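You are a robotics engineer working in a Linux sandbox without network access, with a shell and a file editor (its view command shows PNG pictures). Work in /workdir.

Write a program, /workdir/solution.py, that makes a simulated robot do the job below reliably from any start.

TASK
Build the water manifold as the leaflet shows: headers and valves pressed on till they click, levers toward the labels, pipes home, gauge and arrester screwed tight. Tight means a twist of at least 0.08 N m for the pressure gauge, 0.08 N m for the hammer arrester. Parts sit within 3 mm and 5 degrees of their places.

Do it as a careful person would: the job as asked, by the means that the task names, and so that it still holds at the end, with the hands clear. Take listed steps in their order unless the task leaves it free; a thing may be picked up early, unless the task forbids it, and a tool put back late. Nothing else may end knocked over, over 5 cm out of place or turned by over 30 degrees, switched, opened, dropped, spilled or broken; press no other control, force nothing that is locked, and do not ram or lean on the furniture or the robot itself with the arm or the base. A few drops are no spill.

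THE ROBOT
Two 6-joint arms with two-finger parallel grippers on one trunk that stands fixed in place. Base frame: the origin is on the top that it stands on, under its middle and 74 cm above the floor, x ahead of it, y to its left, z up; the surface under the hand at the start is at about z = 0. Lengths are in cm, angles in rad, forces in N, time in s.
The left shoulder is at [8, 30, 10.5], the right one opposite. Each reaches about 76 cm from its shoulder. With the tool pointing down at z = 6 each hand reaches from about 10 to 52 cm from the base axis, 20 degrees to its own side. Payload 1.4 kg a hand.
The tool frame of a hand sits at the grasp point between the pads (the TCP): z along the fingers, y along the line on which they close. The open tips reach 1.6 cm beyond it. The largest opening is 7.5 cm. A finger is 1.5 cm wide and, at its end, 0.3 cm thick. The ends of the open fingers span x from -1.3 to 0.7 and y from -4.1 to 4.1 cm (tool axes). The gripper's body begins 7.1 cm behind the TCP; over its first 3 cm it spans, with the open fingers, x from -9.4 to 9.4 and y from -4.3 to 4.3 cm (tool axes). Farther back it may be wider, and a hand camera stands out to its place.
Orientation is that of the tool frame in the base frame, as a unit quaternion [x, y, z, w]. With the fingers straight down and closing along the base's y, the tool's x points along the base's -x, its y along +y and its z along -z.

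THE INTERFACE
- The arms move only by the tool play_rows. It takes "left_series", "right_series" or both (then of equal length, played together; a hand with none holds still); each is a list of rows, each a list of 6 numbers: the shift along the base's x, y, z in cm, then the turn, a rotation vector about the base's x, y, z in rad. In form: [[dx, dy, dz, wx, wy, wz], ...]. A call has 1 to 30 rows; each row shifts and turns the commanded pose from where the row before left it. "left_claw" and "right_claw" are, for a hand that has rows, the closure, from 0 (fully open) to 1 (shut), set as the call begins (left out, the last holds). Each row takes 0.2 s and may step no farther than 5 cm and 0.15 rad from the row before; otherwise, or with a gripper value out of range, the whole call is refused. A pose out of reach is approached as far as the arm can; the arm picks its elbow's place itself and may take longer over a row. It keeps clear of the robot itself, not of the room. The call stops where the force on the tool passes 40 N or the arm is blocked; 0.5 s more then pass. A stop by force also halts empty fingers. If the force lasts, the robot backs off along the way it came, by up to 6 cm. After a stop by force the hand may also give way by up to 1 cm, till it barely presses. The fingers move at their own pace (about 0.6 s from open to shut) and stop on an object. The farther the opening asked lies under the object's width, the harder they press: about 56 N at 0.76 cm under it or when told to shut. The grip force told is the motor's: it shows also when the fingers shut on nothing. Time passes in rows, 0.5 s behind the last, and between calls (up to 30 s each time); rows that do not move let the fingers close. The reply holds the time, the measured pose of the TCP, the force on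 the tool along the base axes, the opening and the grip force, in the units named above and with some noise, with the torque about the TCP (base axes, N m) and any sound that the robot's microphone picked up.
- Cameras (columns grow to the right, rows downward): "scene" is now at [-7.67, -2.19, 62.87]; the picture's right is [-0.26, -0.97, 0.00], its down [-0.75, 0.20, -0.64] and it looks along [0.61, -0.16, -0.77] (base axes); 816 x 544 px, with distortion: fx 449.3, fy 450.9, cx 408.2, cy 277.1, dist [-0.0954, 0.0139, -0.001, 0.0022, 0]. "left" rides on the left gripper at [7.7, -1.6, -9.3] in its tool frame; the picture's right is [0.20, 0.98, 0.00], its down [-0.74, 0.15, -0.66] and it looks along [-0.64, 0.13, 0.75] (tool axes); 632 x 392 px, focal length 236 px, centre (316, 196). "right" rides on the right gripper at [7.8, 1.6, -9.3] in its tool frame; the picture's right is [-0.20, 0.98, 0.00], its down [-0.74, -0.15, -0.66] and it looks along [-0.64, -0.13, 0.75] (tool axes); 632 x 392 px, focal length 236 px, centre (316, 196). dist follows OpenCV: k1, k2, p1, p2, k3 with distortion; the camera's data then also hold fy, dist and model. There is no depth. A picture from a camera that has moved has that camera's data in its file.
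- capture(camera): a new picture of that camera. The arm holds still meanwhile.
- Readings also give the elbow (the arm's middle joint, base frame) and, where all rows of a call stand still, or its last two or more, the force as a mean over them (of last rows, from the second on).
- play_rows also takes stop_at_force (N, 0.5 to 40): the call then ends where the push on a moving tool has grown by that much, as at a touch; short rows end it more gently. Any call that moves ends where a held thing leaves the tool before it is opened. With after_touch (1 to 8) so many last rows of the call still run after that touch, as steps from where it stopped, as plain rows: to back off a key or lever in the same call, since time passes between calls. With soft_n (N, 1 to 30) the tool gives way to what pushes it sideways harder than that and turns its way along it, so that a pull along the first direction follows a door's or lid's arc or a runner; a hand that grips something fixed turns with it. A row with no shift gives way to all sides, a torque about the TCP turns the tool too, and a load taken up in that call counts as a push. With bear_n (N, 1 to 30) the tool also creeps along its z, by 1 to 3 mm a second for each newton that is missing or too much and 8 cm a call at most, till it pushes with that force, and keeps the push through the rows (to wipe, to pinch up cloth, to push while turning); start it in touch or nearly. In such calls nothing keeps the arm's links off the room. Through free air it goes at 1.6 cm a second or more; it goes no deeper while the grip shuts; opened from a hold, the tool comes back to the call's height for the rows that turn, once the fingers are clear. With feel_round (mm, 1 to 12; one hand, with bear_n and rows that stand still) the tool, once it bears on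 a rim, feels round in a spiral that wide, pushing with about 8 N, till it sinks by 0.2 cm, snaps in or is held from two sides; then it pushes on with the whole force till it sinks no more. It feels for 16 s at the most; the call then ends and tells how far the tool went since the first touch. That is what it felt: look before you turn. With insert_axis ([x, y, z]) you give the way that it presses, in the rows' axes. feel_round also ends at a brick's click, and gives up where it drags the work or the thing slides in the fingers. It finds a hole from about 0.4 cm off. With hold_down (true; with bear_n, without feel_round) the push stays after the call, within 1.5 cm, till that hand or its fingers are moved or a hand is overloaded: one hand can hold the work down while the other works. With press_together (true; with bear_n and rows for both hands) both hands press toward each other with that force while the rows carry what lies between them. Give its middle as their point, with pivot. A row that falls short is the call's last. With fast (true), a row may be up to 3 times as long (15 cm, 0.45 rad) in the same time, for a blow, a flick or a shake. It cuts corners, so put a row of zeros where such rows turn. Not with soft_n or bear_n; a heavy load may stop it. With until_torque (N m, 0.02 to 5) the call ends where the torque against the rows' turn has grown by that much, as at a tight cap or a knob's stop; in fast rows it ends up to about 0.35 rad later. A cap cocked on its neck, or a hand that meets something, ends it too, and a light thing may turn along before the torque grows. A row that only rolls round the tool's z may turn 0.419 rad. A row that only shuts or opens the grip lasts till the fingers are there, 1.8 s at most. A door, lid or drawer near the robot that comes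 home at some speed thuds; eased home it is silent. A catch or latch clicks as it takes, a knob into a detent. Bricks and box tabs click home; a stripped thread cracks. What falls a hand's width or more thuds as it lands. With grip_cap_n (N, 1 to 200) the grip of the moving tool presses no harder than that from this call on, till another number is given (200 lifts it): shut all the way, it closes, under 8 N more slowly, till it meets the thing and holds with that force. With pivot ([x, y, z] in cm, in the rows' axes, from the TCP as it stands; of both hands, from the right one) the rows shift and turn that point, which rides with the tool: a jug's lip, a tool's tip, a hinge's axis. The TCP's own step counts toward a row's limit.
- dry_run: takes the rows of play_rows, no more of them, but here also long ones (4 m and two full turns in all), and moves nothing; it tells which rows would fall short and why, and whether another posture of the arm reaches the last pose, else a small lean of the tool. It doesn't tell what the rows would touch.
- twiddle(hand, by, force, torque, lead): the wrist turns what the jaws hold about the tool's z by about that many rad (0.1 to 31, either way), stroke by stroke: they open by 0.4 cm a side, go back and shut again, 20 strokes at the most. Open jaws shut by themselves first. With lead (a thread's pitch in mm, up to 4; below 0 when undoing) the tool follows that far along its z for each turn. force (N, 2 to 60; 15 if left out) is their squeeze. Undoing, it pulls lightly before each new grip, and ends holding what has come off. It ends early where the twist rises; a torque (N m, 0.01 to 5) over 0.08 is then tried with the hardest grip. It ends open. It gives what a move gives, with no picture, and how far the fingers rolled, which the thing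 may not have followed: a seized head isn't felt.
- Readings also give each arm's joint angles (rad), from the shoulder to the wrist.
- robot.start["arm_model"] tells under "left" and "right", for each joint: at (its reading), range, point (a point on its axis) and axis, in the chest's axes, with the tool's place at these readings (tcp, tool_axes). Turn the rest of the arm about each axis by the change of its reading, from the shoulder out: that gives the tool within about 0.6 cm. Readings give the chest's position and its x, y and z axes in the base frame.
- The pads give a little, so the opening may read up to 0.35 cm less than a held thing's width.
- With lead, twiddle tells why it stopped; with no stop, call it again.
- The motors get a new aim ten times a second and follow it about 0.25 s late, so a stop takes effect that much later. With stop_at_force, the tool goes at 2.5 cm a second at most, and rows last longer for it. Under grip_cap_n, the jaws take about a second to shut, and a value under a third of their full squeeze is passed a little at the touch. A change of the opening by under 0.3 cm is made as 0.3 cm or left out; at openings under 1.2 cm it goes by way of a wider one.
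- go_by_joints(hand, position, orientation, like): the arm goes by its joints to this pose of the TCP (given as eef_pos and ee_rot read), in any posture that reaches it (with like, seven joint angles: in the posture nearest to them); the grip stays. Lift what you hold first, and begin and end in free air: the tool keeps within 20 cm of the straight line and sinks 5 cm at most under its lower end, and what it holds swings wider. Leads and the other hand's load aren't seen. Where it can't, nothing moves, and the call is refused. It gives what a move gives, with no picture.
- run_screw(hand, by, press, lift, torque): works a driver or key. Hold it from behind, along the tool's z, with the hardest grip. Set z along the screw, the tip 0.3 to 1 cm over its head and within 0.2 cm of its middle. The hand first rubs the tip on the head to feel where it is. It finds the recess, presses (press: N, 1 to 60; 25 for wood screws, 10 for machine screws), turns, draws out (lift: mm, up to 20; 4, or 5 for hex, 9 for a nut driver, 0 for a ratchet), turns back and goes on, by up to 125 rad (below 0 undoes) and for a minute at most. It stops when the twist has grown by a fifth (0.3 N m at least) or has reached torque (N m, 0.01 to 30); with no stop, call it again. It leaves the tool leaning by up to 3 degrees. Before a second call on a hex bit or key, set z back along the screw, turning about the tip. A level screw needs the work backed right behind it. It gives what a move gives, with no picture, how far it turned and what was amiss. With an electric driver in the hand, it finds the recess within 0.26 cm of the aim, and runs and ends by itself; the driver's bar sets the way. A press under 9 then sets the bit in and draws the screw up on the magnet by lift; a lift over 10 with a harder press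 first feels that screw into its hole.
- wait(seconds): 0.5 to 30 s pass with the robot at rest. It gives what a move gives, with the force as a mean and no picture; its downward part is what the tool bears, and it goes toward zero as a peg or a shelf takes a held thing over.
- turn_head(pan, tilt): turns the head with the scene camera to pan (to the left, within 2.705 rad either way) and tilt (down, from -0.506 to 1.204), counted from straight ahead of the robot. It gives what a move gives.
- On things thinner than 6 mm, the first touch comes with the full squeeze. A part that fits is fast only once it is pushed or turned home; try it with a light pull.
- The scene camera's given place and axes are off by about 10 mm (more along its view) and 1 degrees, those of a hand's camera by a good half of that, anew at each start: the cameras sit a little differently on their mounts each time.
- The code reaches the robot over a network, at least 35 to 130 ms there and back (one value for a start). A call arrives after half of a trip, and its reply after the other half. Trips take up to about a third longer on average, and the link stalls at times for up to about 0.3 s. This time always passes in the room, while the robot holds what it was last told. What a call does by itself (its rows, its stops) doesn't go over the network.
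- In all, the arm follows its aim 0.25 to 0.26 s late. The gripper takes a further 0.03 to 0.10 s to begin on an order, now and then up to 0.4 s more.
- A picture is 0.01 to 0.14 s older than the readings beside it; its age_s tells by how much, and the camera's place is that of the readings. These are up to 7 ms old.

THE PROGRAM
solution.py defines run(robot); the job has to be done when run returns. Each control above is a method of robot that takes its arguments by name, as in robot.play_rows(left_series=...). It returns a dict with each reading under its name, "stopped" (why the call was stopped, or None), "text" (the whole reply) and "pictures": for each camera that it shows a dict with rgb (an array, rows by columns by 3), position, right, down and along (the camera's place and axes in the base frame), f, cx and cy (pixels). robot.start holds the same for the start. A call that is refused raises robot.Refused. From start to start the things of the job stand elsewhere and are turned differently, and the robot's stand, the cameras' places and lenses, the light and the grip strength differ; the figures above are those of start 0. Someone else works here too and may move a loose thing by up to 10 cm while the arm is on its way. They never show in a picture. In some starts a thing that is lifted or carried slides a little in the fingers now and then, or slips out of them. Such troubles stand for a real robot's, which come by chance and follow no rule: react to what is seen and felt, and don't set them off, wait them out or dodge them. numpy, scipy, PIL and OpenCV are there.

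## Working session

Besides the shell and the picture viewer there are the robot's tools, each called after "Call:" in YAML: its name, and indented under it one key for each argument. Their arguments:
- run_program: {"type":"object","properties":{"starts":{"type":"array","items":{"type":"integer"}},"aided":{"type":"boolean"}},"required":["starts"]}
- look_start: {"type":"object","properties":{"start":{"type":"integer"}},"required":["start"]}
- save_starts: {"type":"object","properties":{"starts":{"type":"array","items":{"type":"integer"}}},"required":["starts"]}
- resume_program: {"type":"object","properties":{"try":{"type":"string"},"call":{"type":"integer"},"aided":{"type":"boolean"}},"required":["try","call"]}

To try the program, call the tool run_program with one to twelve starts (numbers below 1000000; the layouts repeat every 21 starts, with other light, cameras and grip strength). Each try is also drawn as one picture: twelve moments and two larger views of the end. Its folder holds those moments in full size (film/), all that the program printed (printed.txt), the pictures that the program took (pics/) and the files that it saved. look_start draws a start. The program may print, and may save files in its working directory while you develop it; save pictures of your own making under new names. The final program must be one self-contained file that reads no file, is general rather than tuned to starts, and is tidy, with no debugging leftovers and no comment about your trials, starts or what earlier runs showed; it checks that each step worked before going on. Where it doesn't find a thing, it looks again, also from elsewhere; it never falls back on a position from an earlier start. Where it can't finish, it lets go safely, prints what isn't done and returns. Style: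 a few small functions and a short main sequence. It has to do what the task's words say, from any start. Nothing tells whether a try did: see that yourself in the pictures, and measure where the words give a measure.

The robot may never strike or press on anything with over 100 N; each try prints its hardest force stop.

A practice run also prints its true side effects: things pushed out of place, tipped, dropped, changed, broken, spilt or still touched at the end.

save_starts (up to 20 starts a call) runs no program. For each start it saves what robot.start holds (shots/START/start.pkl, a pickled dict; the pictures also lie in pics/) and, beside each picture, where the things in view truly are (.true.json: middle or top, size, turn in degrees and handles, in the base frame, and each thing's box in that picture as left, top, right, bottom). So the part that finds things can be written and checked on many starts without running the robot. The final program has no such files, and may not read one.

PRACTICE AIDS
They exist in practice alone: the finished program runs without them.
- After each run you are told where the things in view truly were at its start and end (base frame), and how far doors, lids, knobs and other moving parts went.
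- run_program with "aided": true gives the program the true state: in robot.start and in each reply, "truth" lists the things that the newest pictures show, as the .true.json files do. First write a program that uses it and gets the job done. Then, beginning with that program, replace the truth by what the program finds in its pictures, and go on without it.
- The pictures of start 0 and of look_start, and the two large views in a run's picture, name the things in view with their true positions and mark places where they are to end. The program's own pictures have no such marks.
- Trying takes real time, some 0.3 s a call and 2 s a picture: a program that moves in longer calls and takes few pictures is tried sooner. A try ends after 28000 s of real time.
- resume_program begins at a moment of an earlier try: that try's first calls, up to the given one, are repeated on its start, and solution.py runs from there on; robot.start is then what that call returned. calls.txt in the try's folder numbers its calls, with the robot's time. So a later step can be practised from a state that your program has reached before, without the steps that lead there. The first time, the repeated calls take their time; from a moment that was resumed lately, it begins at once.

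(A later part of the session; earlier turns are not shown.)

Call:
run_program:
  starts: [31,38,48,53,54,43,46,58,47,44,51,50]
  aided: true

```text
start 31: the program ran to its end; ended at 3148 s after 1210 calls; force stops 0; side effects: none; picture: runs/027_start31/film.png
truly, at the start (base frame, cm): blue plastic pipe middle [40.8, -35.0, 5.4], turned -90.0 degrees; blue plastic pipe middle [40.8, -41.0, 5.4], turned -90.0 degrees; blue plastic pipe middle [40.8, -47.0, 5.4], turned -90.0 degrees; white plastic pipe middle [47.8, -35.0, 5.4], turned -90.0 degrees; red plastic pipe middle [47.8, -41.0, 5.4], turned -90.0 degrees; red plastic pipe middle [47.8, -47.0, 5.4], turned -90.0 degrees; cold water header middle [36.1, 13.5, 3.7], turned 0.0 degrees; pressure gauge middle [23.2, 28.4, 3.2], turned -8.0 degrees; blue lever valve middle [15.0, -33.8, 1.1], turned -166.0 degrees; blue lever valve middle [25.1, -55.0, 1.8], turned -148.0 degrees; blue lever valve middle [18.0, -50.6, 1.3], turned -180.0 degrees; blue lever valve middle [31.3, -34.0, 4.3], turned -90.0 degrees; hot water header middle [48.0, 31.8, 2.4], turned -110.0 degrees; hammer arrester middle [39.9, 27.3, 2.2], turned -6.0 degrees; red lever valve middle [34.2, -54.3, 1.7], turned -83.0 degrees; red lever valve middle [52.5, -50.5, 2.0], turned -7.0 degrees
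truly, at the end (base frame, cm): blue plastic pipe middle [32.8, -12.2, 14.3], turned -91.0 degrees; blue plastic pipe middle [32.8, -6.7, 14.3], turned -89.0 degrees; blue plastic pipe middle [32.7, -1.2, 14.3], turned -1.0 degrees; white plastic pipe middle [32.7, -17.7, 14.3], turned 1.0 degrees; red plastic pipe middle [42.8, -1.2, 14.3], turned -22.0 degrees; red plastic pipe middle [42.7, -6.7, 14.3], turned -1.0 degrees; cold water header middle [32.8, -9.5, 4.6], turned -90.0 degrees; pressure gauge middle [32.8, -24.0, 7.4], turned -39.0 degrees; blue lever valve middle [32.3, -1.2, 8.6], turned -88.0 degrees; blue lever valve middle [32.3, -17.7, 8.6], turned -88.0 degrees; blue lever valve middle [32.3, -6.7, 8.6], turned -88.0 degrees; blue lever valve middle [32.3, -12.2, 8.6], turned -88.0 degrees; hot water header middle [42.8, -4.0, 4.6], turned -90.0 degrees; hammer arrester middle [42.8, -13.0, 9.8], turned 169.0 degrees; red lever valve middle [42.3, -1.2, 8.6], turned -88.0 degrees; red lever valve middle [42.3, -6.7, 8.6], turned -89.0 degrees
The manifold is built.

start 38: the program ran to its end; ended at 2877 s after 1070 calls; force stops 0; side effects: none; picture: runs/027_start38/film.png
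truly, at the start (base frame, cm): blue plastic pipe middle [40.8, -35.0, 5.4], turned -90.0 degrees; blue plastic pipe middle [40.8, -41.0, 5.4], turned -90.0 degrees; blue plastic pipe middle [40.8, -47.0, 5.4], turned -90.0 degrees; white plastic pipe middle [47.8, -35.0, 5.4], turned -90.0 degrees; red plastic pipe middle [47.8, -41.0, 5.4], turned -90.0 degrees; red plastic pipe middle [47.8, -47.0, 5.4], turned -90.0 degrees; cold water header middle [36.1, 13.5, 3.7], turned 0.0 degrees; pressure gauge middle [24.6, 30.8, 3.2], turned 48.0 degrees; blue lever valve middle [16.9, -21.4, 1.6], turned 118.0 degrees; blue lever valve middle [28.3, -54.0, 1.7], turned -96.0 degrees; blue lever valve middle [29.3, -46.8, 2.0], turned -42.0 degrees; blue lever valve middle [36.5, -33.2, 2.0], turned -36.0 degrees; hot water header middle [36.1, 20.5, 3.7], turned 0.0 degrees; hammer arrester middle [41.2, 25.1, 2.2], turned -90.0 degrees; red lever valve middle [43.9, -52.3, 2.0], turned 96.0 degrees; red lever valve middle [38.1, -51.1, 2.0], turned 3.0 degrees
truly, at the end (base frame, cm): blue plastic pipe middle [32.8, -12.2, 14.3], turned -53.0 degrees; blue plastic pipe middle [32.8, -6.7, 14.3], turned 26.0 degrees; blue plastic pipe middle [32.8, -1.2, 14.3], turned 29.0 degrees; white plastic pipe middle [32.9, -17.7, 14.3], turned -90.0 degrees; red plastic pipe middle [42.8, -1.2, 14.3], turned -117.0 degrees; red plastic pipe middle [42.8, -6.7, 14.3], turned -93.0 degrees; cold water header middle [32.8, -9.5, 4.6], turned -90.0 degrees; pressure gauge middle [32.9, -24.0, 7.4], turned -112.0 degrees; blue lever valve middle [32.3, -17.7, 8.6], turned -90.0 degrees; blue lever valve middle [32.3, -6.7, 8.6], turned -91.0 degrees; blue lever valve middle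 [32.3, -12.2, 8.6], turned -90.0 degrees; blue lever valve middle [32.3, -1.2, 8.6], turned -90.0 degrees; hot water header middle [42.8, -4.0, 4.6], turned -90.0 degrees; hammer arrester middle [42.8, -13.0, 9.8], turned -156.0 degrees; red lever valve middle [42.3, -6.7, 8.6], turned -90.0 degrees; red lever valve middle [42.3, -1.2, 8.6], turned -91.0 degrees
The manifold is built.

start 48: the program ran to its end; ended at 3531 s after 1315 calls; force stops 1, the hardest at 40 N; side effects: none; picture: runs/027_start48/film.png
truly, at the start (base frame, cm): blue plastic pipe middle [40.8, -35.0, 5.4], turned -90.0 degrees; blue plastic pipe middle [40.8, -41.0, 5.4], turned -90.0 degrees; blue plastic pipe middle [40.8, -47.0, 5.4], turned -90.0 degrees; white plastic pipe middle [47.8, -35.0, 5.4], turned -90.0 degrees; red plastic pipe middle [47.8, -41.0, 5.4], turned -90.0 degrees; red plastic pipe middle [47.8, -47.0, 5.4], turned -90.0 degrees; cold water header middle [36.1, 13.5, 3.7], turned 0.0 degrees; pressure gauge middle [27.2, 29.1, 3.2], turned -175.0 degrees; blue lever valve middle [18.4, -24.9, 1.7], turned -175.0 degrees; blue lever valve middle [16.4, -16.9, 1.1], turned 8.0 degrees; blue lever valve middle [25.8, -55.9, 1.1], turned 71.0 degrees; blue lever valve middle [36.2, -32.8, 2.0], turned 165.0 degrees; hot water header middle [36.1, 20.5, 3.7], turned 0.0 degrees; hammer arrester middle [52.1, 26.9, 2.1], turned -88.0 degrees; red lever valve middle [33.9, -40.6, 2.0], turned 137.0 degrees; red lever valve middle [52.0, -34.9, 2.1], turned -172.0 degrees
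truly, at the end (base frame, cm): blue plastic pipe middle [32.7, -6.7, 14.3], turned -16.0 degrees; blue plastic pipe middle [32.7, -1.2, 14.3], turned -50.0 degrees; blue plastic pipe middle [32.7, -12.2, 14.3], turned -31.0 degrees; white plastic pipe middle [32.7, -17.7, 14.3], turned -161.0 degrees; red plastic pipe middle [42.7, -1.2, 14.3], turned -86.0 degrees; red plastic pipe middle [42.7, -6.7, 14.3], turned -110.0 degrees; cold water header middle [32.7, -9.5, 4.6], turned -90.0 degrees; pressure gauge middle [32.8, -24.0, 7.4], turned 71.0 degrees; blue lever valve middle [32.2, -1.2, 8.6], turned -90.0 degrees; blue lever valve middle [32.2, -6.7, 8.6], turned -90.0 degrees; blue lever valve middle [32.2, -12.2, 8.6], turned -90.0 degrees; blue lever valve middle [32.2, -17.7, 8.6], turned -87.0 degrees; hot water header middle [42.8, -4.0, 4.6], turned -90.0 degrees; hammer arrester middle [42.8, -13.0, 9.8], turned -152.0 degrees; red lever valve middle [42.2, -1.2, 8.6], turned -88.0 degrees; red lever valve middle [42.2, -6.7, 8.6], turned -90.0 degrees
The manifold is built.

start 53: the program ran to its end; ended at 3212 s after 1136 calls; force stops 0; side effects: none; picture: runs/027_start53/film.png
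truly, at the start (base frame, cm): blue plastic pipe middle [40.8, -35.0, 5.4], turned -90.0 degrees; blue plastic pipe middle [40.8, -41.0, 5.4], turned -90.0 degrees; blue plastic pipe middle [40.8, -47.0, 5.4], turned -90.0 degrees; white plastic pipe middle [47.8, -35.0, 5.4], turned -90.0 degrees; red plastic pipe middle [47.8, -41.0, 5.4], turned -90.0 degrees; red plastic pipe middle [47.8, -47.0, 5.4], turned -90.0 degrees; cold water header middle [36.1, 13.5, 3.7], turned 0.0 degrees; pressure gauge middle [21.5, 32.0, 3.2], turned 156.0 degrees; blue lever valve middle [28.0, -42.6, 2.0], turned -62.0 degrees; blue lever valve middle [17.5, -19.2, 1.7], turned 133.0 degrees; blue lever valve middle [27.8, -47.5, 2.0], turned 121.0 degrees; blue lever valve middle [50.5, -22.5, 2.0], turned 73.0 degrees; hot water header middle [36.1, 20.5, 3.7], turned 0.0 degrees; hammer arrester middle [50.8, 28.3, 2.1], turned -103.0 degrees; red lever valve middle [53.8, -43.8, 1.7], turned -7.0 degrees; red lever valve middle [41.7, -56.9, 1.5], turned -134.0 degrees
truly, at the end (base frame, cm): blue plastic pipe middle [32.8, -1.2, 14.3], turned 64.0 degrees; blue plastic pipe middle [32.8, -6.7, 14.3], turned 13.0 degrees; blue plastic pipe middle [32.8, -12.2, 14.3], turned -150.0 degrees; white plastic pipe middle [32.8, -17.7, 14.3], turned -99.0 degrees; red plastic pipe middle [42.8, -1.2, 14.3], turned -112.0 degrees; red plastic pipe middle [42.8, -6.7, 14.3], turned -131.0 degrees; cold water header middle [32.8, -9.5, 4.6], turned -90.0 degrees; pressure gauge middle [32.8, -24.0, 7.4], turned 34.0 degrees; blue lever valve middle [32.3, -17.7, 8.6], turned -89.0 degrees; blue lever valve middle [32.3, -1.2, 8.6], turned -91.0 degrees; blue lever valve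 middle [32.3, -12.2, 8.6], turned -89.0 degrees; blue lever valve middle [32.3, -6.7, 8.6], turned -89.0 degrees; hot water header middle [42.8, -4.0, 4.6], turned -90.0 degrees; hammer arrester middle [42.8, -13.0, 9.8], turned -170.0 degrees; red lever valve middle [42.3, -6.7, 8.6], turned -89.0 degrees; red lever valve middle [42.3, -1.2, 8.6], turned -92.0 degrees
The manifold is built.

start 54: the program ran to its end; ended at 2969 s after 1109 calls; force stops 0; side effects: none; picture: runs/027_start54/film.png
truly, at the start (base frame, cm): blue plastic pipe middle [40.8, -35.0, 5.4], turned -90.0 degrees; blue plastic pipe middle [40.8, -41.0, 5.4], turned -90.0 degrees; blue plastic pipe middle [40.8, -47.0, 5.4], turned -90.0 degrees; white plastic pipe middle [47.8, -35.0, 5.4], turned -90.0 degrees; red plastic pipe middle [47.8, -41.0, 5.4], turned -90.0 degrees; red plastic pipe middle [47.8, -47.0, 5.4], turned -90.0 degrees; cold water header middle [36.1, 13.5, 3.7], turned 0.0 degrees; pressure gauge middle [27.1, 24.0, 3.2], turned 155.0 degrees; blue lever valve middle [20.1, -14.1, 2.0], turned -98.0 degrees; blue lever valve middle [23.7, -56.2, 1.6], turned -166.0 degrees; blue lever valve middle [21.5, -32.8, 2.0], turned -85.0 degrees; blue lever valve middle [34.0, -32.5, 2.0], turned 16.0 degrees; hot water header middle [38.1, 32.6, 2.4], turned 94.0 degrees; hammer arrester middle [44.3, 32.2, 2.1], turned 9.0 degrees; red lever valve middle [52.1, -37.8, 2.0], turned 160.0 degrees; red lever valve middle [35.0, -55.4, 1.5], turned -102.0 degrees
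truly, at the end (base frame, cm): blue plastic pipe middle [32.7, -12.2, 14.3], turned -83.0 degrees; blue plastic pipe middle [32.8, -6.7, 14.3], turned 30.0 degrees; blue plastic pipe middle [32.8, -1.2, 14.3], turned -30.0 degrees; white plastic pipe middle [32.8, -17.6, 14.3], turned -120.0 degrees; red plastic pipe middle [42.8, -1.2, 14.3], turned -144.0 degrees; red plastic pipe middle [42.8, -6.7, 14.3], turned -116.0 degrees; cold water header middle [32.8, -9.4, 4.6], turned -90.0 degrees; pressure gauge middle [32.8, -23.9, 7.4], turned 55.0 degrees; blue lever valve middle [32.3, -1.1, 8.6], turned -90.0 degrees; blue lever valve middle [32.3, -12.2, 8.6], turned -88.0 degrees; blue lever valve middle [32.3, -6.7, 8.6], turned -89.0 degrees; blue lever valve middle [32.3, -17.6, 8.6], turned -90.0 degrees; hot water header middle [42.8, -3.9, 4.6], turned -90.0 degrees; hammer arrester middle [42.8, -12.9, 9.8], turned 122.0 degrees; red lever valve middle [42.3, -6.6, 8.6], turned -90.0 degrees; red lever valve middle [42.3, -1.1, 8.6], turned -91.0 degrees
The manifold is built.

start 43: the program ran to its end; ended at 3143 s after 1173 calls; force stops 0; side effects: none; picture: runs/027_start43/film.png
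truly, at the start (base frame, cm): blue plastic pipe middle [40.8, -35.0, 5.4], turned -90.0 degrees; blue plastic pipe middle [40.8, -41.0, 5.4], turned -90.0 degrees; blue plastic pipe middle [40.8, -47.0, 5.4], turned -90.0 degrees; white plastic pipe middle [47.8, -35.0, 5.4], turned -90.0 degrees; red plastic pipe middle [47.8, -41.0, 5.4], turned -90.0 degrees; red plastic pipe middle [47.8, -47.0, 5.4], turned -90.0 degrees; cold water header middle [36.1, 13.5, 3.7], turned 0.0 degrees; pressure gauge middle [23.2, 28.1, 3.2], turned 112.0 degrees; blue lever valve middle [14.5, -53.8, 1.1], turned -149.0 degrees; blue lever valve middle [14.4, -19.5, 1.1], turned -106.0 degrees; blue lever valve middle [24.8, -50.6, 2.0], turned 62.0 degrees; blue lever valve middle [47.4, -30.9, 2.0], turned -87.0 degrees; hot water header middle [36.1, 20.5, 3.7], turned 0.0 degrees; hammer arrester middle [47.3, 31.3, 2.2], turned -50.0 degrees; red lever valve middle [33.8, -42.4, 2.0], turned 133.0 degrees; red lever valve middle [47.1, -57.5, 1.3], turned -42.0 degrees
truly, at the end (base frame, cm): blue plastic pipe middle [32.8, -6.6, 14.3], turned -80.0 degrees; blue plastic pipe middle [32.7, -1.2, 14.3], turned -27.0 degrees; blue plastic pipe middle [32.7, -12.2, 14.3], turned -69.0 degrees; white plastic pipe middle [32.7, -17.6, 14.3], turned -151.0 degrees; red plastic pipe middle [42.8, -6.7, 14.3], turned -5.0 degrees; red plastic pipe middle [42.8, -1.1, 14.3], turned -100.0 degrees; cold water header middle [32.8, -9.4, 4.6], turned -90.0 degrees; pressure gauge middle [32.8, -23.9, 7.4], turned 53.0 degrees; blue lever valve middle [32.2, -1.2, 8.6], turned -90.0 degrees; blue lever valve middle [32.2, -17.6, 8.6], turned -89.0 degrees; blue lever valve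 middle [32.2, -12.1, 8.6], turned -90.0 degrees; blue lever valve middle [32.2, -6.6, 8.6], turned -90.0 degrees; hot water header middle [42.8, -4.0, 4.6], turned -90.0 degrees; hammer arrester middle [42.8, -13.0, 9.8], turned 178.0 degrees; red lever valve middle [42.3, -6.7, 8.6], turned -88.0 degrees; red lever valve middle [42.2, -1.2, 8.6], turned -89.0 degrees
The manifold is built.

start 46: the program ran to its end; ended at 3709 s after 1370 calls; force stops 0; side effects: none; picture: runs/027_start46/film.png
truly, at the start (base frame, cm): blue plastic pipe middle [40.8, -35.0, 5.4], turned -90.0 degrees; blue plastic pipe middle [40.8, -41.0, 5.4], turned -90.0 degrees; blue plastic pipe middle [40.8, -47.0, 5.4], turned -90.0 degrees; white plastic pipe middle [47.8, -35.0, 5.4], turned -90.0 degrees; red plastic pipe middle [47.8, -41.0, 5.4], turned -90.0 degrees; red plastic pipe middle [47.8, -47.0, 5.4], turned -90.0 degrees; cold water header middle [34.6, 13.5, 3.7], turned 4.0 degrees; pressure gauge middle [30.3, 28.5, 3.2], turned -90.0 degrees; blue lever valve middle [31.0, -50.3, 2.0], turned 67.0 degrees; blue lever valve middle [20.2, -57.1, 1.5], turned -33.0 degrees; blue lever valve middle [18.5, -19.6, 1.9], turned -145.0 degrees; blue lever valve middle [31.3, -34.0, 4.3], turned -90.0 degrees; hot water header middle [36.1, 20.5, 3.7], turned 0.0 degrees; hammer arrester middle [51.1, 24.2, 2.1], turned -103.0 degrees; red lever valve middle [53.6, -51.7, 2.0], turned 73.0 degrees; red lever valve middle [38.1, -53.6, 1.8], turned -93.0 degrees
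truly, at the end (base frame, cm): blue plastic pipe middle [32.8, -6.7, 14.3], turned 36.0 degrees; blue plastic pipe middle [32.7, -1.2, 14.3], turned -24.0 degrees; blue plastic pipe middle [32.7, -12.2, 14.3], turned -7.0 degrees; white plastic pipe middle [32.7, -17.7, 14.3], turned -121.0 degrees; red plastic pipe middle [42.8, -1.2, 14.3], turned -5.0 degrees; red plastic pipe middle [42.8, -6.7, 14.3], turned -37.0 degrees; cold water header middle [32.8, -9.5, 4.6], turned -90.0 degrees; pressure gauge middle [32.8, -24.0, 7.4], turned 141.0 degrees; blue lever valve middle [32.2, -17.7, 8.6], turned -90.0 degrees; blue lever valve middle [32.3, -1.2, 8.6], turned -91.0 degrees; blue lever valve middle [32.2, -12.2, 8.6], turned -92.0 degrees; blue lever valve middle [32.2, -6.7, 8.6], turned -90.0 degrees; hot water header middle [42.8, -4.0, 4.6], turned -90.0 degrees; hammer arrester middle [42.8, -13.0, 9.8], turned -157.0 degrees; red lever valve middle [42.3, -6.7, 8.6], turned -90.0 degrees; red lever valve middle [42.3, -1.2, 8.6], turned -91.0 degrees
The manifold is built.

start 58: the program ran to its end; ended at 2951 s after 1104 calls; force stops 0; side effects: none; picture: runs/027_start58/film.png
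truly, at the start (base frame, cm): blue plastic pipe middle [40.8, -35.0, 5.4], turned -90.0 degrees; blue plastic pipe middle [40.8, -41.0, 5.4], turned -90.0 degrees; blue plastic pipe middle [40.8, -47.0, 5.4], turned -90.0 degrees; white plastic pipe middle [47.8, -35.0, 5.4], turned -90.0 degrees; red plastic pipe middle [47.8, -41.0, 5.4], turned -90.0 degrees; red plastic pipe middle [47.8, -47.0, 5.4], turned -90.0 degrees; cold water header middle [36.1, 13.5, 3.7], turned 0.0 degrees; pressure gauge middle [27.1, 31.9, 3.2], turned 62.0 degrees; blue lever valve middle [16.1, -30.5, 1.5], turned 141.0 degrees; blue lever valve middle [17.1, -18.4, 1.3], turned 164.0 degrees; blue lever valve middle [19.8, -56.8, 1.1], turned -74.0 degrees; blue lever valve middle [33.9, -30.6, 2.0], turned 57.0 degrees; hot water header middle [36.1, 20.5, 3.7], turned 0.0 degrees; hammer arrester middle [46.1, 30.4, 2.2], turned 13.0 degrees; red lever valve middle [34.0, -55.4, 1.4], turned -90.0 degrees; red lever valve middle [45.4, -56.8, 1.5], turned -53.0 degrees
truly, at the end (base frame, cm): blue plastic pipe middle [32.8, -12.2, 14.3], turned -152.0 degrees; blue plastic pipe middle [32.8, -1.2, 14.3], turned -69.0 degrees; blue plastic pipe middle [32.8, -6.6, 14.3], turned -98.0 degrees; white plastic pipe middle [32.8, -17.6, 14.3], turned -99.0 degrees; red plastic pipe middle [42.8, -6.6, 14.3], turned 10.0 degrees; red plastic pipe middle [42.8, -1.1, 14.3], turned -94.0 degrees; cold water header middle [32.8, -9.4, 4.6], turned -90.0 degrees; pressure gauge middle [32.8, -23.9, 7.4], turned 123.0 degrees; blue lever valve middle [32.3, -6.6, 8.6], turned -91.0 degrees; blue lever valve middle [32.3, -17.7, 8.6], turned -89.0 degrees; blue lever valve middle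 [32.3, -12.2, 8.6], turned -89.0 degrees; blue lever valve middle [32.3, -1.1, 8.6], turned -92.0 degrees; hot water header middle [42.8, -3.9, 4.6], turned -90.0 degrees; hammer arrester middle [42.8, -12.9, 9.8], turned 159.0 degrees; red lever valve middle [42.3, -1.1, 8.6], turned -90.0 degrees; red lever valve middle [42.3, -6.6, 8.6], turned -89.0 degrees
The manifold is built.

start 47: the program ran to its end; ended at 3045 s after 1149 calls; force stops 0; side effects: none; picture: runs/027_start47/film.png
truly, at the start (base frame, cm): blue plastic pipe middle [40.8, -35.0, 5.4], turned -90.0 degrees; blue plastic pipe middle [40.8, -41.0, 5.4], turned -90.0 degrees; blue plastic pipe middle [40.8, -47.0, 5.4], turned -90.0 degrees; white plastic pipe middle [47.8, -35.0, 5.4], turned -90.0 degrees; red plastic pipe middle [47.8, -41.0, 5.4], turned -90.0 degrees; red plastic pipe middle [47.8, -47.0, 5.4], turned -90.0 degrees; cold water header middle [36.1, 13.5, 3.7], turned 0.0 degrees; pressure gauge middle [31.0, 30.5, 3.2], turned -45.0 degrees; blue lever valve middle [20.3, -18.0, 2.0], turned 171.0 degrees; blue lever valve middle [22.3, -36.0, 2.0], turned 0.0 degrees; blue lever valve middle [30.7, -56.0, 1.1], turned -95.0 degrees; blue lever valve middle [31.3, -34.0, 4.3], turned -90.0 degrees; hot water header middle [31.6, 21.6, 2.5], turned -173.0 degrees; hammer arrester middle [44.2, 28.7, 2.1], turned 90.0 degrees; red lever valve middle [43.6, -55.1, 1.3], turned -82.0 degrees; red lever valve middle [35.9, -37.2, 2.0], turned -178.0 degrees
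truly, at the end (base frame, cm): blue plastic pipe middle [32.7, -12.2, 14.3], turned -153.0 degrees; blue plastic pipe middle [32.8, -1.2, 14.3], turned -40.0 degrees; blue plastic pipe middle [32.8, -6.7, 14.3], turned -20.0 degrees; white plastic pipe middle [32.8, -17.7, 14.3], turned -91.0 degrees; red plastic pipe middle [42.8, -1.2, 14.3], turned 33.0 degrees; red plastic pipe middle [42.8, -6.7, 14.3], turned -59.0 degrees; cold water header middle [32.8, -9.5, 4.6], turned -90.0 degrees; pressure gauge middle [32.8, -24.0, 7.4], turned 42.0 degrees; blue lever valve middle [32.3, -1.2, 8.6], turned -90.0 degrees; blue lever valve middle [32.3, -12.2, 8.6], turned -89.0 degrees; blue lever valve middle [32.3, -17.7, 8.6], turned -89.0 degrees; blue lever valve middle [32.3, -6.7, 8.6], turned -89.0 degrees; hot water header middle [42.8, -4.0, 4.6], turned -90.0 degrees; hammer arrester middle [42.8, -13.0, 9.8], turned 178.0 degrees; red lever valve middle [42.3, -1.2, 8.6], turned -90.0 degrees; red lever valve middle [42.3, -6.7, 8.6], turned -89.0 degrees
The manifold is built.

start 44: the program ran to its end; ended at 2891 s after 1084 calls; force stops 0; side effects: none; picture: runs/027_start44/film.png
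truly, at the start (base frame, cm): blue plastic pipe middle [40.8, -35.0, 5.4], turned -90.0 degrees; blue plastic pipe middle [40.8, -41.0, 5.4], turned -90.0 degrees; blue plastic pipe middle [40.8, -47.0, 5.4], turned -90.0 degrees; white plastic pipe middle [47.8, -35.0, 5.4], turned -90.0 degrees; red plastic pipe middle [47.8, -41.0, 5.4], turned -90.0 degrees; red plastic pipe middle [47.8, -47.0, 5.4], turned -90.0 degrees; cold water header middle [36.1, 13.5, 3.7], turned 0.0 degrees; pressure gauge middle [27.5, 25.8, 3.2], turned -90.0 degrees; blue lever valve middle [16.9, -21.3, 1.6], turned -166.0 degrees; blue lever valve middle [16.8, -53.6, 1.1], turned -12.0 degrees; blue lever valve middle [30.6, -37.4, 2.0], turned 66.0 degrees; blue lever valve middle [31.3, -34.0, 4.3], turned -90.0 degrees; hot water header middle [46.1, 19.1, 2.5], turned 5.0 degrees; hammer arrester middle [39.0, 32.2, 2.2], turned 81.0 degrees; red lever valve middle [45.6, -52.5, 2.0], turned -104.0 degrees; red lever valve middle [37.7, -55.2, 1.7], turned -135.0 degrees
truly, at the end (base frame, cm): blue plastic pipe middle [32.7, -12.2, 14.3], turned 3.0 degrees; blue plastic pipe middle [32.8, -1.2, 14.3], turned -39.0 degrees; blue plastic pipe middle [32.8, -6.7, 14.3], turned -95.0 degrees; white plastic pipe middle [32.7, -17.7, 14.3], turned -88.0 degrees; red plastic pipe middle [42.8, -6.7, 14.3], turned -52.0 degrees; red plastic pipe middle [42.8, -1.2, 14.3], turned -62.0 degrees; cold water header middle [32.8, -9.5, 4.6], turned -90.0 degrees; pressure gauge middle [32.8, -24.0, 7.4], turned -145.0 degrees; blue lever valve middle [32.3, -17.7, 8.6], turned -89.0 degrees; blue lever valve middle [32.3, -12.2, 8.6], turned -89.0 degrees; blue lever valve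 middle [32.3, -6.7, 8.6], turned -91.0 degrees; blue lever valve middle [32.3, -1.2, 8.6], turned -89.0 degrees; hot water header middle [42.8, -4.0, 4.6], turned -90.0 degrees; hammer arrester middle [42.8, -13.0, 9.8], turned 172.0 degrees; red lever valve middle [42.3, -1.2, 8.6], turned -91.0 degrees; red lever valve middle [42.3, -6.7, 8.6], turned -89.0 degrees
The manifold is built.

start 51: the program ran to its end; ended at 4019 s after 1521 calls; force stops 0; side effects: none; picture: runs/027_start51/film.png
truly, at the start (base frame, cm): blue plastic pipe middle [40.8, -35.0, 5.4], turned -90.0 degrees; blue plastic pipe middle [40.8, -41.0, 5.4], turned -90.0 degrees; blue plastic pipe middle [40.8, -47.0, 5.4], turned -90.0 degrees; white plastic pipe middle [47.8, -35.0, 5.4], turned -90.0 degrees; red plastic pipe middle [47.8, -41.0, 5.4], turned -90.0 degrees; red plastic pipe middle [47.8, -47.0, 5.4], turned -90.0 degrees; cold water header middle [36.1, 13.5, 3.7], turned 0.0 degrees; pressure gauge middle [21.9, 30.0, 3.2], turned -15.0 degrees; blue lever valve middle [17.5, -14.9, 1.7], turned -127.0 degrees; blue lever valve middle [23.3, -20.0, 2.1], turned 131.0 degrees; blue lever valve middle [17.8, -24.9, 1.3], turned 174.0 degrees; blue lever valve middle [35.9, -34.2, 2.0], turned -53.0 degrees; hot water header middle [38.6, 27.3, 2.5], turned -87.0 degrees; hammer arrester middle [45.9, 28.1, 2.2], turned -39.0 degrees; red lever valve middle [53.3, -51.3, 1.9], turned 40.0 degrees; red lever valve middle [37.9, -52.8, 2.0], turned 89.0 degrees
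truly, at the end (base frame, cm): blue plastic pipe middle [32.8, -12.1, 14.3], turned -50.0 degrees; blue plastic pipe middle [32.8, -1.1, 14.3], turned -42.0 degrees; blue plastic pipe middle [32.8, -6.7, 14.3], turned -31.0 degrees; white plastic pipe middle [32.8, -17.6, 14.3], turned -130.0 degrees; red plastic pipe middle [42.8, -6.6, 14.3], turned 18.0 degrees; red plastic pipe middle [42.8, -1.1, 14.3], turned -92.0 degrees; cold water header middle [32.8, -9.4, 4.6], turned -90.0 degrees; pressure gauge middle [32.8, -23.9, 7.4], turned -76.0 degrees; blue lever valve middle [32.3, -1.1, 8.6], turned -91.0 degrees; blue lever valve middle [32.3, -17.6, 8.6], turned -89.0 degrees; blue lever valve middle [32.3, -12.1, 8.6], turned -89.0 degrees; blue lever valve middle [32.3, -6.6, 8.6], turned -90.0 degrees; hot water header middle [42.8, -3.9, 4.6], turned -90.0 degrees; hammer arrester middle [42.8, -12.9, 9.8], turned 152.0 degrees; red lever valve middle [42.3, -6.6, 8.6], turned -91.0 degrees; red lever valve middle [42.3, -1.1, 8.6], turned -91.0 degrees
The manifold is built.

start 50: the program ran to its end; ended at 3715 s after 1514 calls; force stops 0; side effects: none; picture: runs/027_start50/film.png
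truly, at the start (base frame, cm): blue plastic pipe middle [40.8, -35.0, 5.4], turned -90.0 degrees; blue plastic pipe middle [40.8, -41.0, 5.4], turned -90.0 degrees; blue plastic pipe middle [40.8, -47.0, 5.4], turned -90.0 degrees; white plastic pipe middle [47.8, -35.0, 5.4], turned -90.0 degrees; red plastic pipe middle [47.8, -41.0, 5.4], turned -90.0 degrees; red plastic pipe middle [47.8, -47.0, 5.4], turned -90.0 degrees; cold water header middle [36.1, 13.5, 3.7], turned 0.0 degrees; pressure gauge middle [23.6, 21.3, 3.2], turned -46.0 degrees; blue lever valve middle [26.3, -36.1, 2.0], turned -6.0 degrees; blue lever valve middle [24.3, -55.7, 1.5], turned -98.0 degrees; blue lever valve middle [21.9, -45.6, 2.0], turned -117.0 degrees; blue lever valve middle [36.8, -34.3, 2.0], turned -6.0 degrees; hot water header middle [49.6, 23.4, 2.4], turned -174.0 degrees; hammer arrester middle [41.4, 31.8, 2.2], turned -119.0 degrees; red lever valve middle [36.4, -50.4, 2.0], turned -153.0 degrees; red lever valve middle [35.2, -40.0, 2.1], turned 54.0 degrees
truly, at the end (base frame, cm): blue plastic pipe middle [32.8, -12.2, 14.3], turned -116.0 degrees; blue plastic pipe middle [32.8, -1.2, 14.3], turned -33.0 degrees; blue plastic pipe middle [32.8, -6.7, 14.3], turned -116.0 degrees; white plastic pipe middle [32.7, -17.6, 14.3], turned -131.0 degrees; red plastic pipe middle [42.8, -1.2, 14.3], turned 30.0 degrees; red plastic pipe middle [42.8, -6.7, 14.3], turned -92.0 degrees; cold water header middle [32.8, -9.4, 4.6], turned -90.0 degrees; pressure gauge middle [32.8, -23.9, 7.4], turned -133.0 degrees; blue lever valve middle [32.3, -12.2, 8.6], turned -87.0 degrees; blue lever valve middle [32.3, -6.7, 8.6], turned -89.0 degrees; blue lever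 valve middle [32.2, -17.7, 8.6], turned -89.0 degrees; blue lever valve middle [32.3, -1.2, 8.6], turned -90.0 degrees; hot water header middle [42.8, -4.0, 4.6], turned -90.0 degrees; hammer arrester middle [42.8, -13.0, 9.8], turned -153.0 degrees; red lever valve middle [42.3, -1.2, 8.6], turned -88.0 degrees; red lever valve middle [42.3, -6.7, 8.6], turned -88.0 degrees
The manifold is built.
```

```bash
cd /workdir/dev; cat sb.sh; ./sb.sh 27 2>&1 | cut -c1-170 | head -150
```

```text
#!/bin/bash
# sb.sh RUN [starts]: setbacks and finished parts, compactly
r=$(printf %03d $1); shift
for d in ${@:-$(ls -d /workdir/runs/${r}_start* | sed 's/.*start//' | sort -n)}; do echo -n "== $d: "
grep -E "SETBACK|DONE|DROPPED|Error|TIMEOUT" /workdir/runs/${r}_start$d/log.txt | python3 -c "
import sys,re
o=[];last=None
for l in sys.stdin:
    w=l.split()
    if 'DONE' in l: k='+'+w[4][0]+w[5][0]; s=k
    else: k=re.sub(r'\bthe |lever |plastic |hammer |pressure |water ','',' '.join(w[4:] if 'SETBACK' in l else w[3:]))[:48]; s='[%.0f %s]'%(float(w[0]),k) if w[0][0].isdigit() else l.strip()
    if k==last and k[0]!='+': o[-1]+='*'
    else: o.append(s)
    last=k
print(' '.join(o))"; done
== 31: +hw +cw +ha +ha +pg +pg +rl [1330 no clear way for right arm]* +rl +bl [1916 something is in fingers' way] +bl +bl +bl [2585 red pipe didn't go in] +rp +rp +bp +bp
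== 38: +hw +cw +ha +ha +pg +pg [1114 red valve isn't where it was] +rl [1248 there is no room for right hand] +rl +bl +bl +bl +bl +rp +rp +bp +bp +bp +wp
== 43: +hw +cw +ha +ha +pg +pg [1073 red valve isn't where it was] [1100 right hand doesn't get to its place] +rl [1277 there is no room for right hand] +rl +bl +bl [2067
== 44: +hw +cw +ha +ha +pg +pg [1324 red valve isn't where it was] +rl +rl +bl +bl +bl +bl +rp +rp +bp +bp +bp +wp
== 46: +hw +cw +ha +ha +pg +pg [1056 something is in fingers' way] +rl +rl [1820 there is no room for right hand] [1888 blue valve isn't where it was] +bl +bl +bl [2733 n
== 47: +hw +cw +ha +ha +pg +pg [1108 something is in fingers' way] [1219 red valve isn't where it was] +rl +rl +bl +bl +bl +bl +rp +rp +bp +bp +bp +wp
== 48: +hw +cw +ha +ha +pg +pg +rl [1484 red valve isn't where it was] +rl [1704 something is in fingers' way] [1747 stopped in row 5 (right hand): held thing left t] [17
== 50: +hw +cw [446 stopped in row 5 (left hand): held thing left to] [447 DROPPED [42.71 30.83 6.02]] +ha +ha [1084 gauge didn't go in] +pg +pg +rl [1647 red valve isn't
== 51: +hw [520 cold header can't be lined up] +cw +ha +ha +pg +pg +rl [1955 something is in fingers' way] [1983 red valve isn't where it was] [2015 there is no room for 
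== 53: +hw +cw +ha +ha +pg +pg +rl [1344 no clear way for right arm] [1448 red valve isn't where it was]*** +rl [1774 blue valve isn't where it was]* +bl +bl +bl +bl +rp 
== 54: [258 stopped in row 20 (right hand): held thing left ] [258 DROPPED [ 17.62 -49.48 11.88]] +hw +cw +ha +ha +pg +pg [1107 red valve isn't where it was] +rl +rl +bl 
== 58: +hw +cw +ha +ha [642 stopped in row 6 (left hand): held thing left to] [643 DROPPED [28.74 32.18 7.08]] +pg +pg +rl +rl [1560 blue valve isn't where it was] +bl [1
```

```bash
cd /workdir/dev; ./sb.sh 27 2>&1 | sed 's/+[a-z][a-z] //g'; grep -l "askew" ../runs/027*/printed.txt; grep -h "cpu total" ../runs/027*/log.txt; grep -h -E "heard" ../runs/027*/log.txt | sed 's/.*heard/heard/' | cut -c1-80 | sort | uniq -c | sort -rn | head -20
```

```text
== 31: [1330 no clear way for right arm]* [1916 something is in fingers' way] [2585 red pipe didn't go in] +wp
== 38: [1114 red valve isn't where it was] [1248 there is no room for right hand] +wp
== 43: [1073 red valve isn't where it was] [1100 right hand doesn't get to its place] [1277 there is no room for right hand] [2067 something is in fingers' way] [2354 left hand doesn't get to its place]* +wp
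== 44: [1324 red valve isn't where it was] +wp
== 46: [1056 something is in fingers' way] [1820 there is no room for right hand] [1888 blue valve isn't where it was] [2733 no clear way for left arm]** [3162 stopped in row 9 (right hand): arm was blocked; ] +wp
== 47: [1108 something is in fingers' way] [1219 red valve isn't where it was] +wp
== 48: [1484 red valve isn't where it was] [1704 something is in fingers' way] [1747 stopped in row 5 (right hand): held thing left t] [1748 DROPPED [ 36.41 -33.52 6.28]] [1805 stopped in row 12 (right hand): held thing left ] [1805 DROPPED [ 38.13 -32.82 18.99]] [1867 something is in fingers' way]* [2114 blue valve isn't where it was] [2626 blue valve isn't where it was] [3029 red pipe isn't where it was] +wp
== 50: [446 stopped in row 5 (left hand): held thing left to] [447 DROPPED [42.71 30.83 6.02]] [1084 gauge didn't go in] [1647 red valve isn't where it was] [2275 stopped in row 6 (right hand): held thing left t] [2276 DROPPED [ 23.2 -20.86 12.24]] [2420 something is in fingers' way] [3354 white pipe can't be made out in fingers]*** +wp
== 51: [520 cold header can't be lined up] [1955 something is in fingers' way] [1983 red valve isn't where it was] [2015 there is no room for right hand] [3179 stopped in row 6 (right hand): held thing left t] [3180 DROPPED [ 23.81 -24.15 6.46]] +wp
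== 53: [1344 no clear way for right arm] [1448 red valve isn't where it was]*** [1774 blue valve isn't where it was]* +wp
== 54: [258 stopped in row 20 (right hand): held thing left ] [258 DROPPED [ 17.62 -49.48 11.88]] [1107 red valve isn't where it was] [1832 stopped in row 5 (right hand): held thing left t] [1832 DROPPED [ 22.54 -32.66 6.29]] [2329 blue valve isn't where it was] +wp
== 58: [642 stopped in row 6 (left hand): held thing left to] [643 DROPPED [28.74 32.18 7.08]] [1560 blue valve isn't where it was] [1696 there is no room for left hand] [2068 blue valve isn't where it was] [2853 white pipe can't be made out in fingers] +wp
3148.5 c1210 p274 cpu total 790.46
2877.2 c1070 p217 cpu total 801.04
3143.4 c1164 p227 cpu total 824.90
2890.5 c1084 p221 cpu total 717.91
3709.1 c1370 p309 cpu total 1069.04
3045.2 c1149 p242 cpu total 893.67
3531.0 c1315 p271 cpu total 995.04
3715.0 c1513 p356 cpu total 969.96
4019.1 c1521 p331 cpu total 1168.80
3212.4 c1136 p232 cpu total 1185.84
2969.4 c1109 p226 cpu total 883.08
2950.6 c1104 p222 cpu total 759.25
     95 heard: snap
      1 heard: thud / stopped in row 20 (right hand): the held thing left the tool; the 
      1 heard: snap / stopped in row 3 (right hand): the force on the tool passed its li
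```

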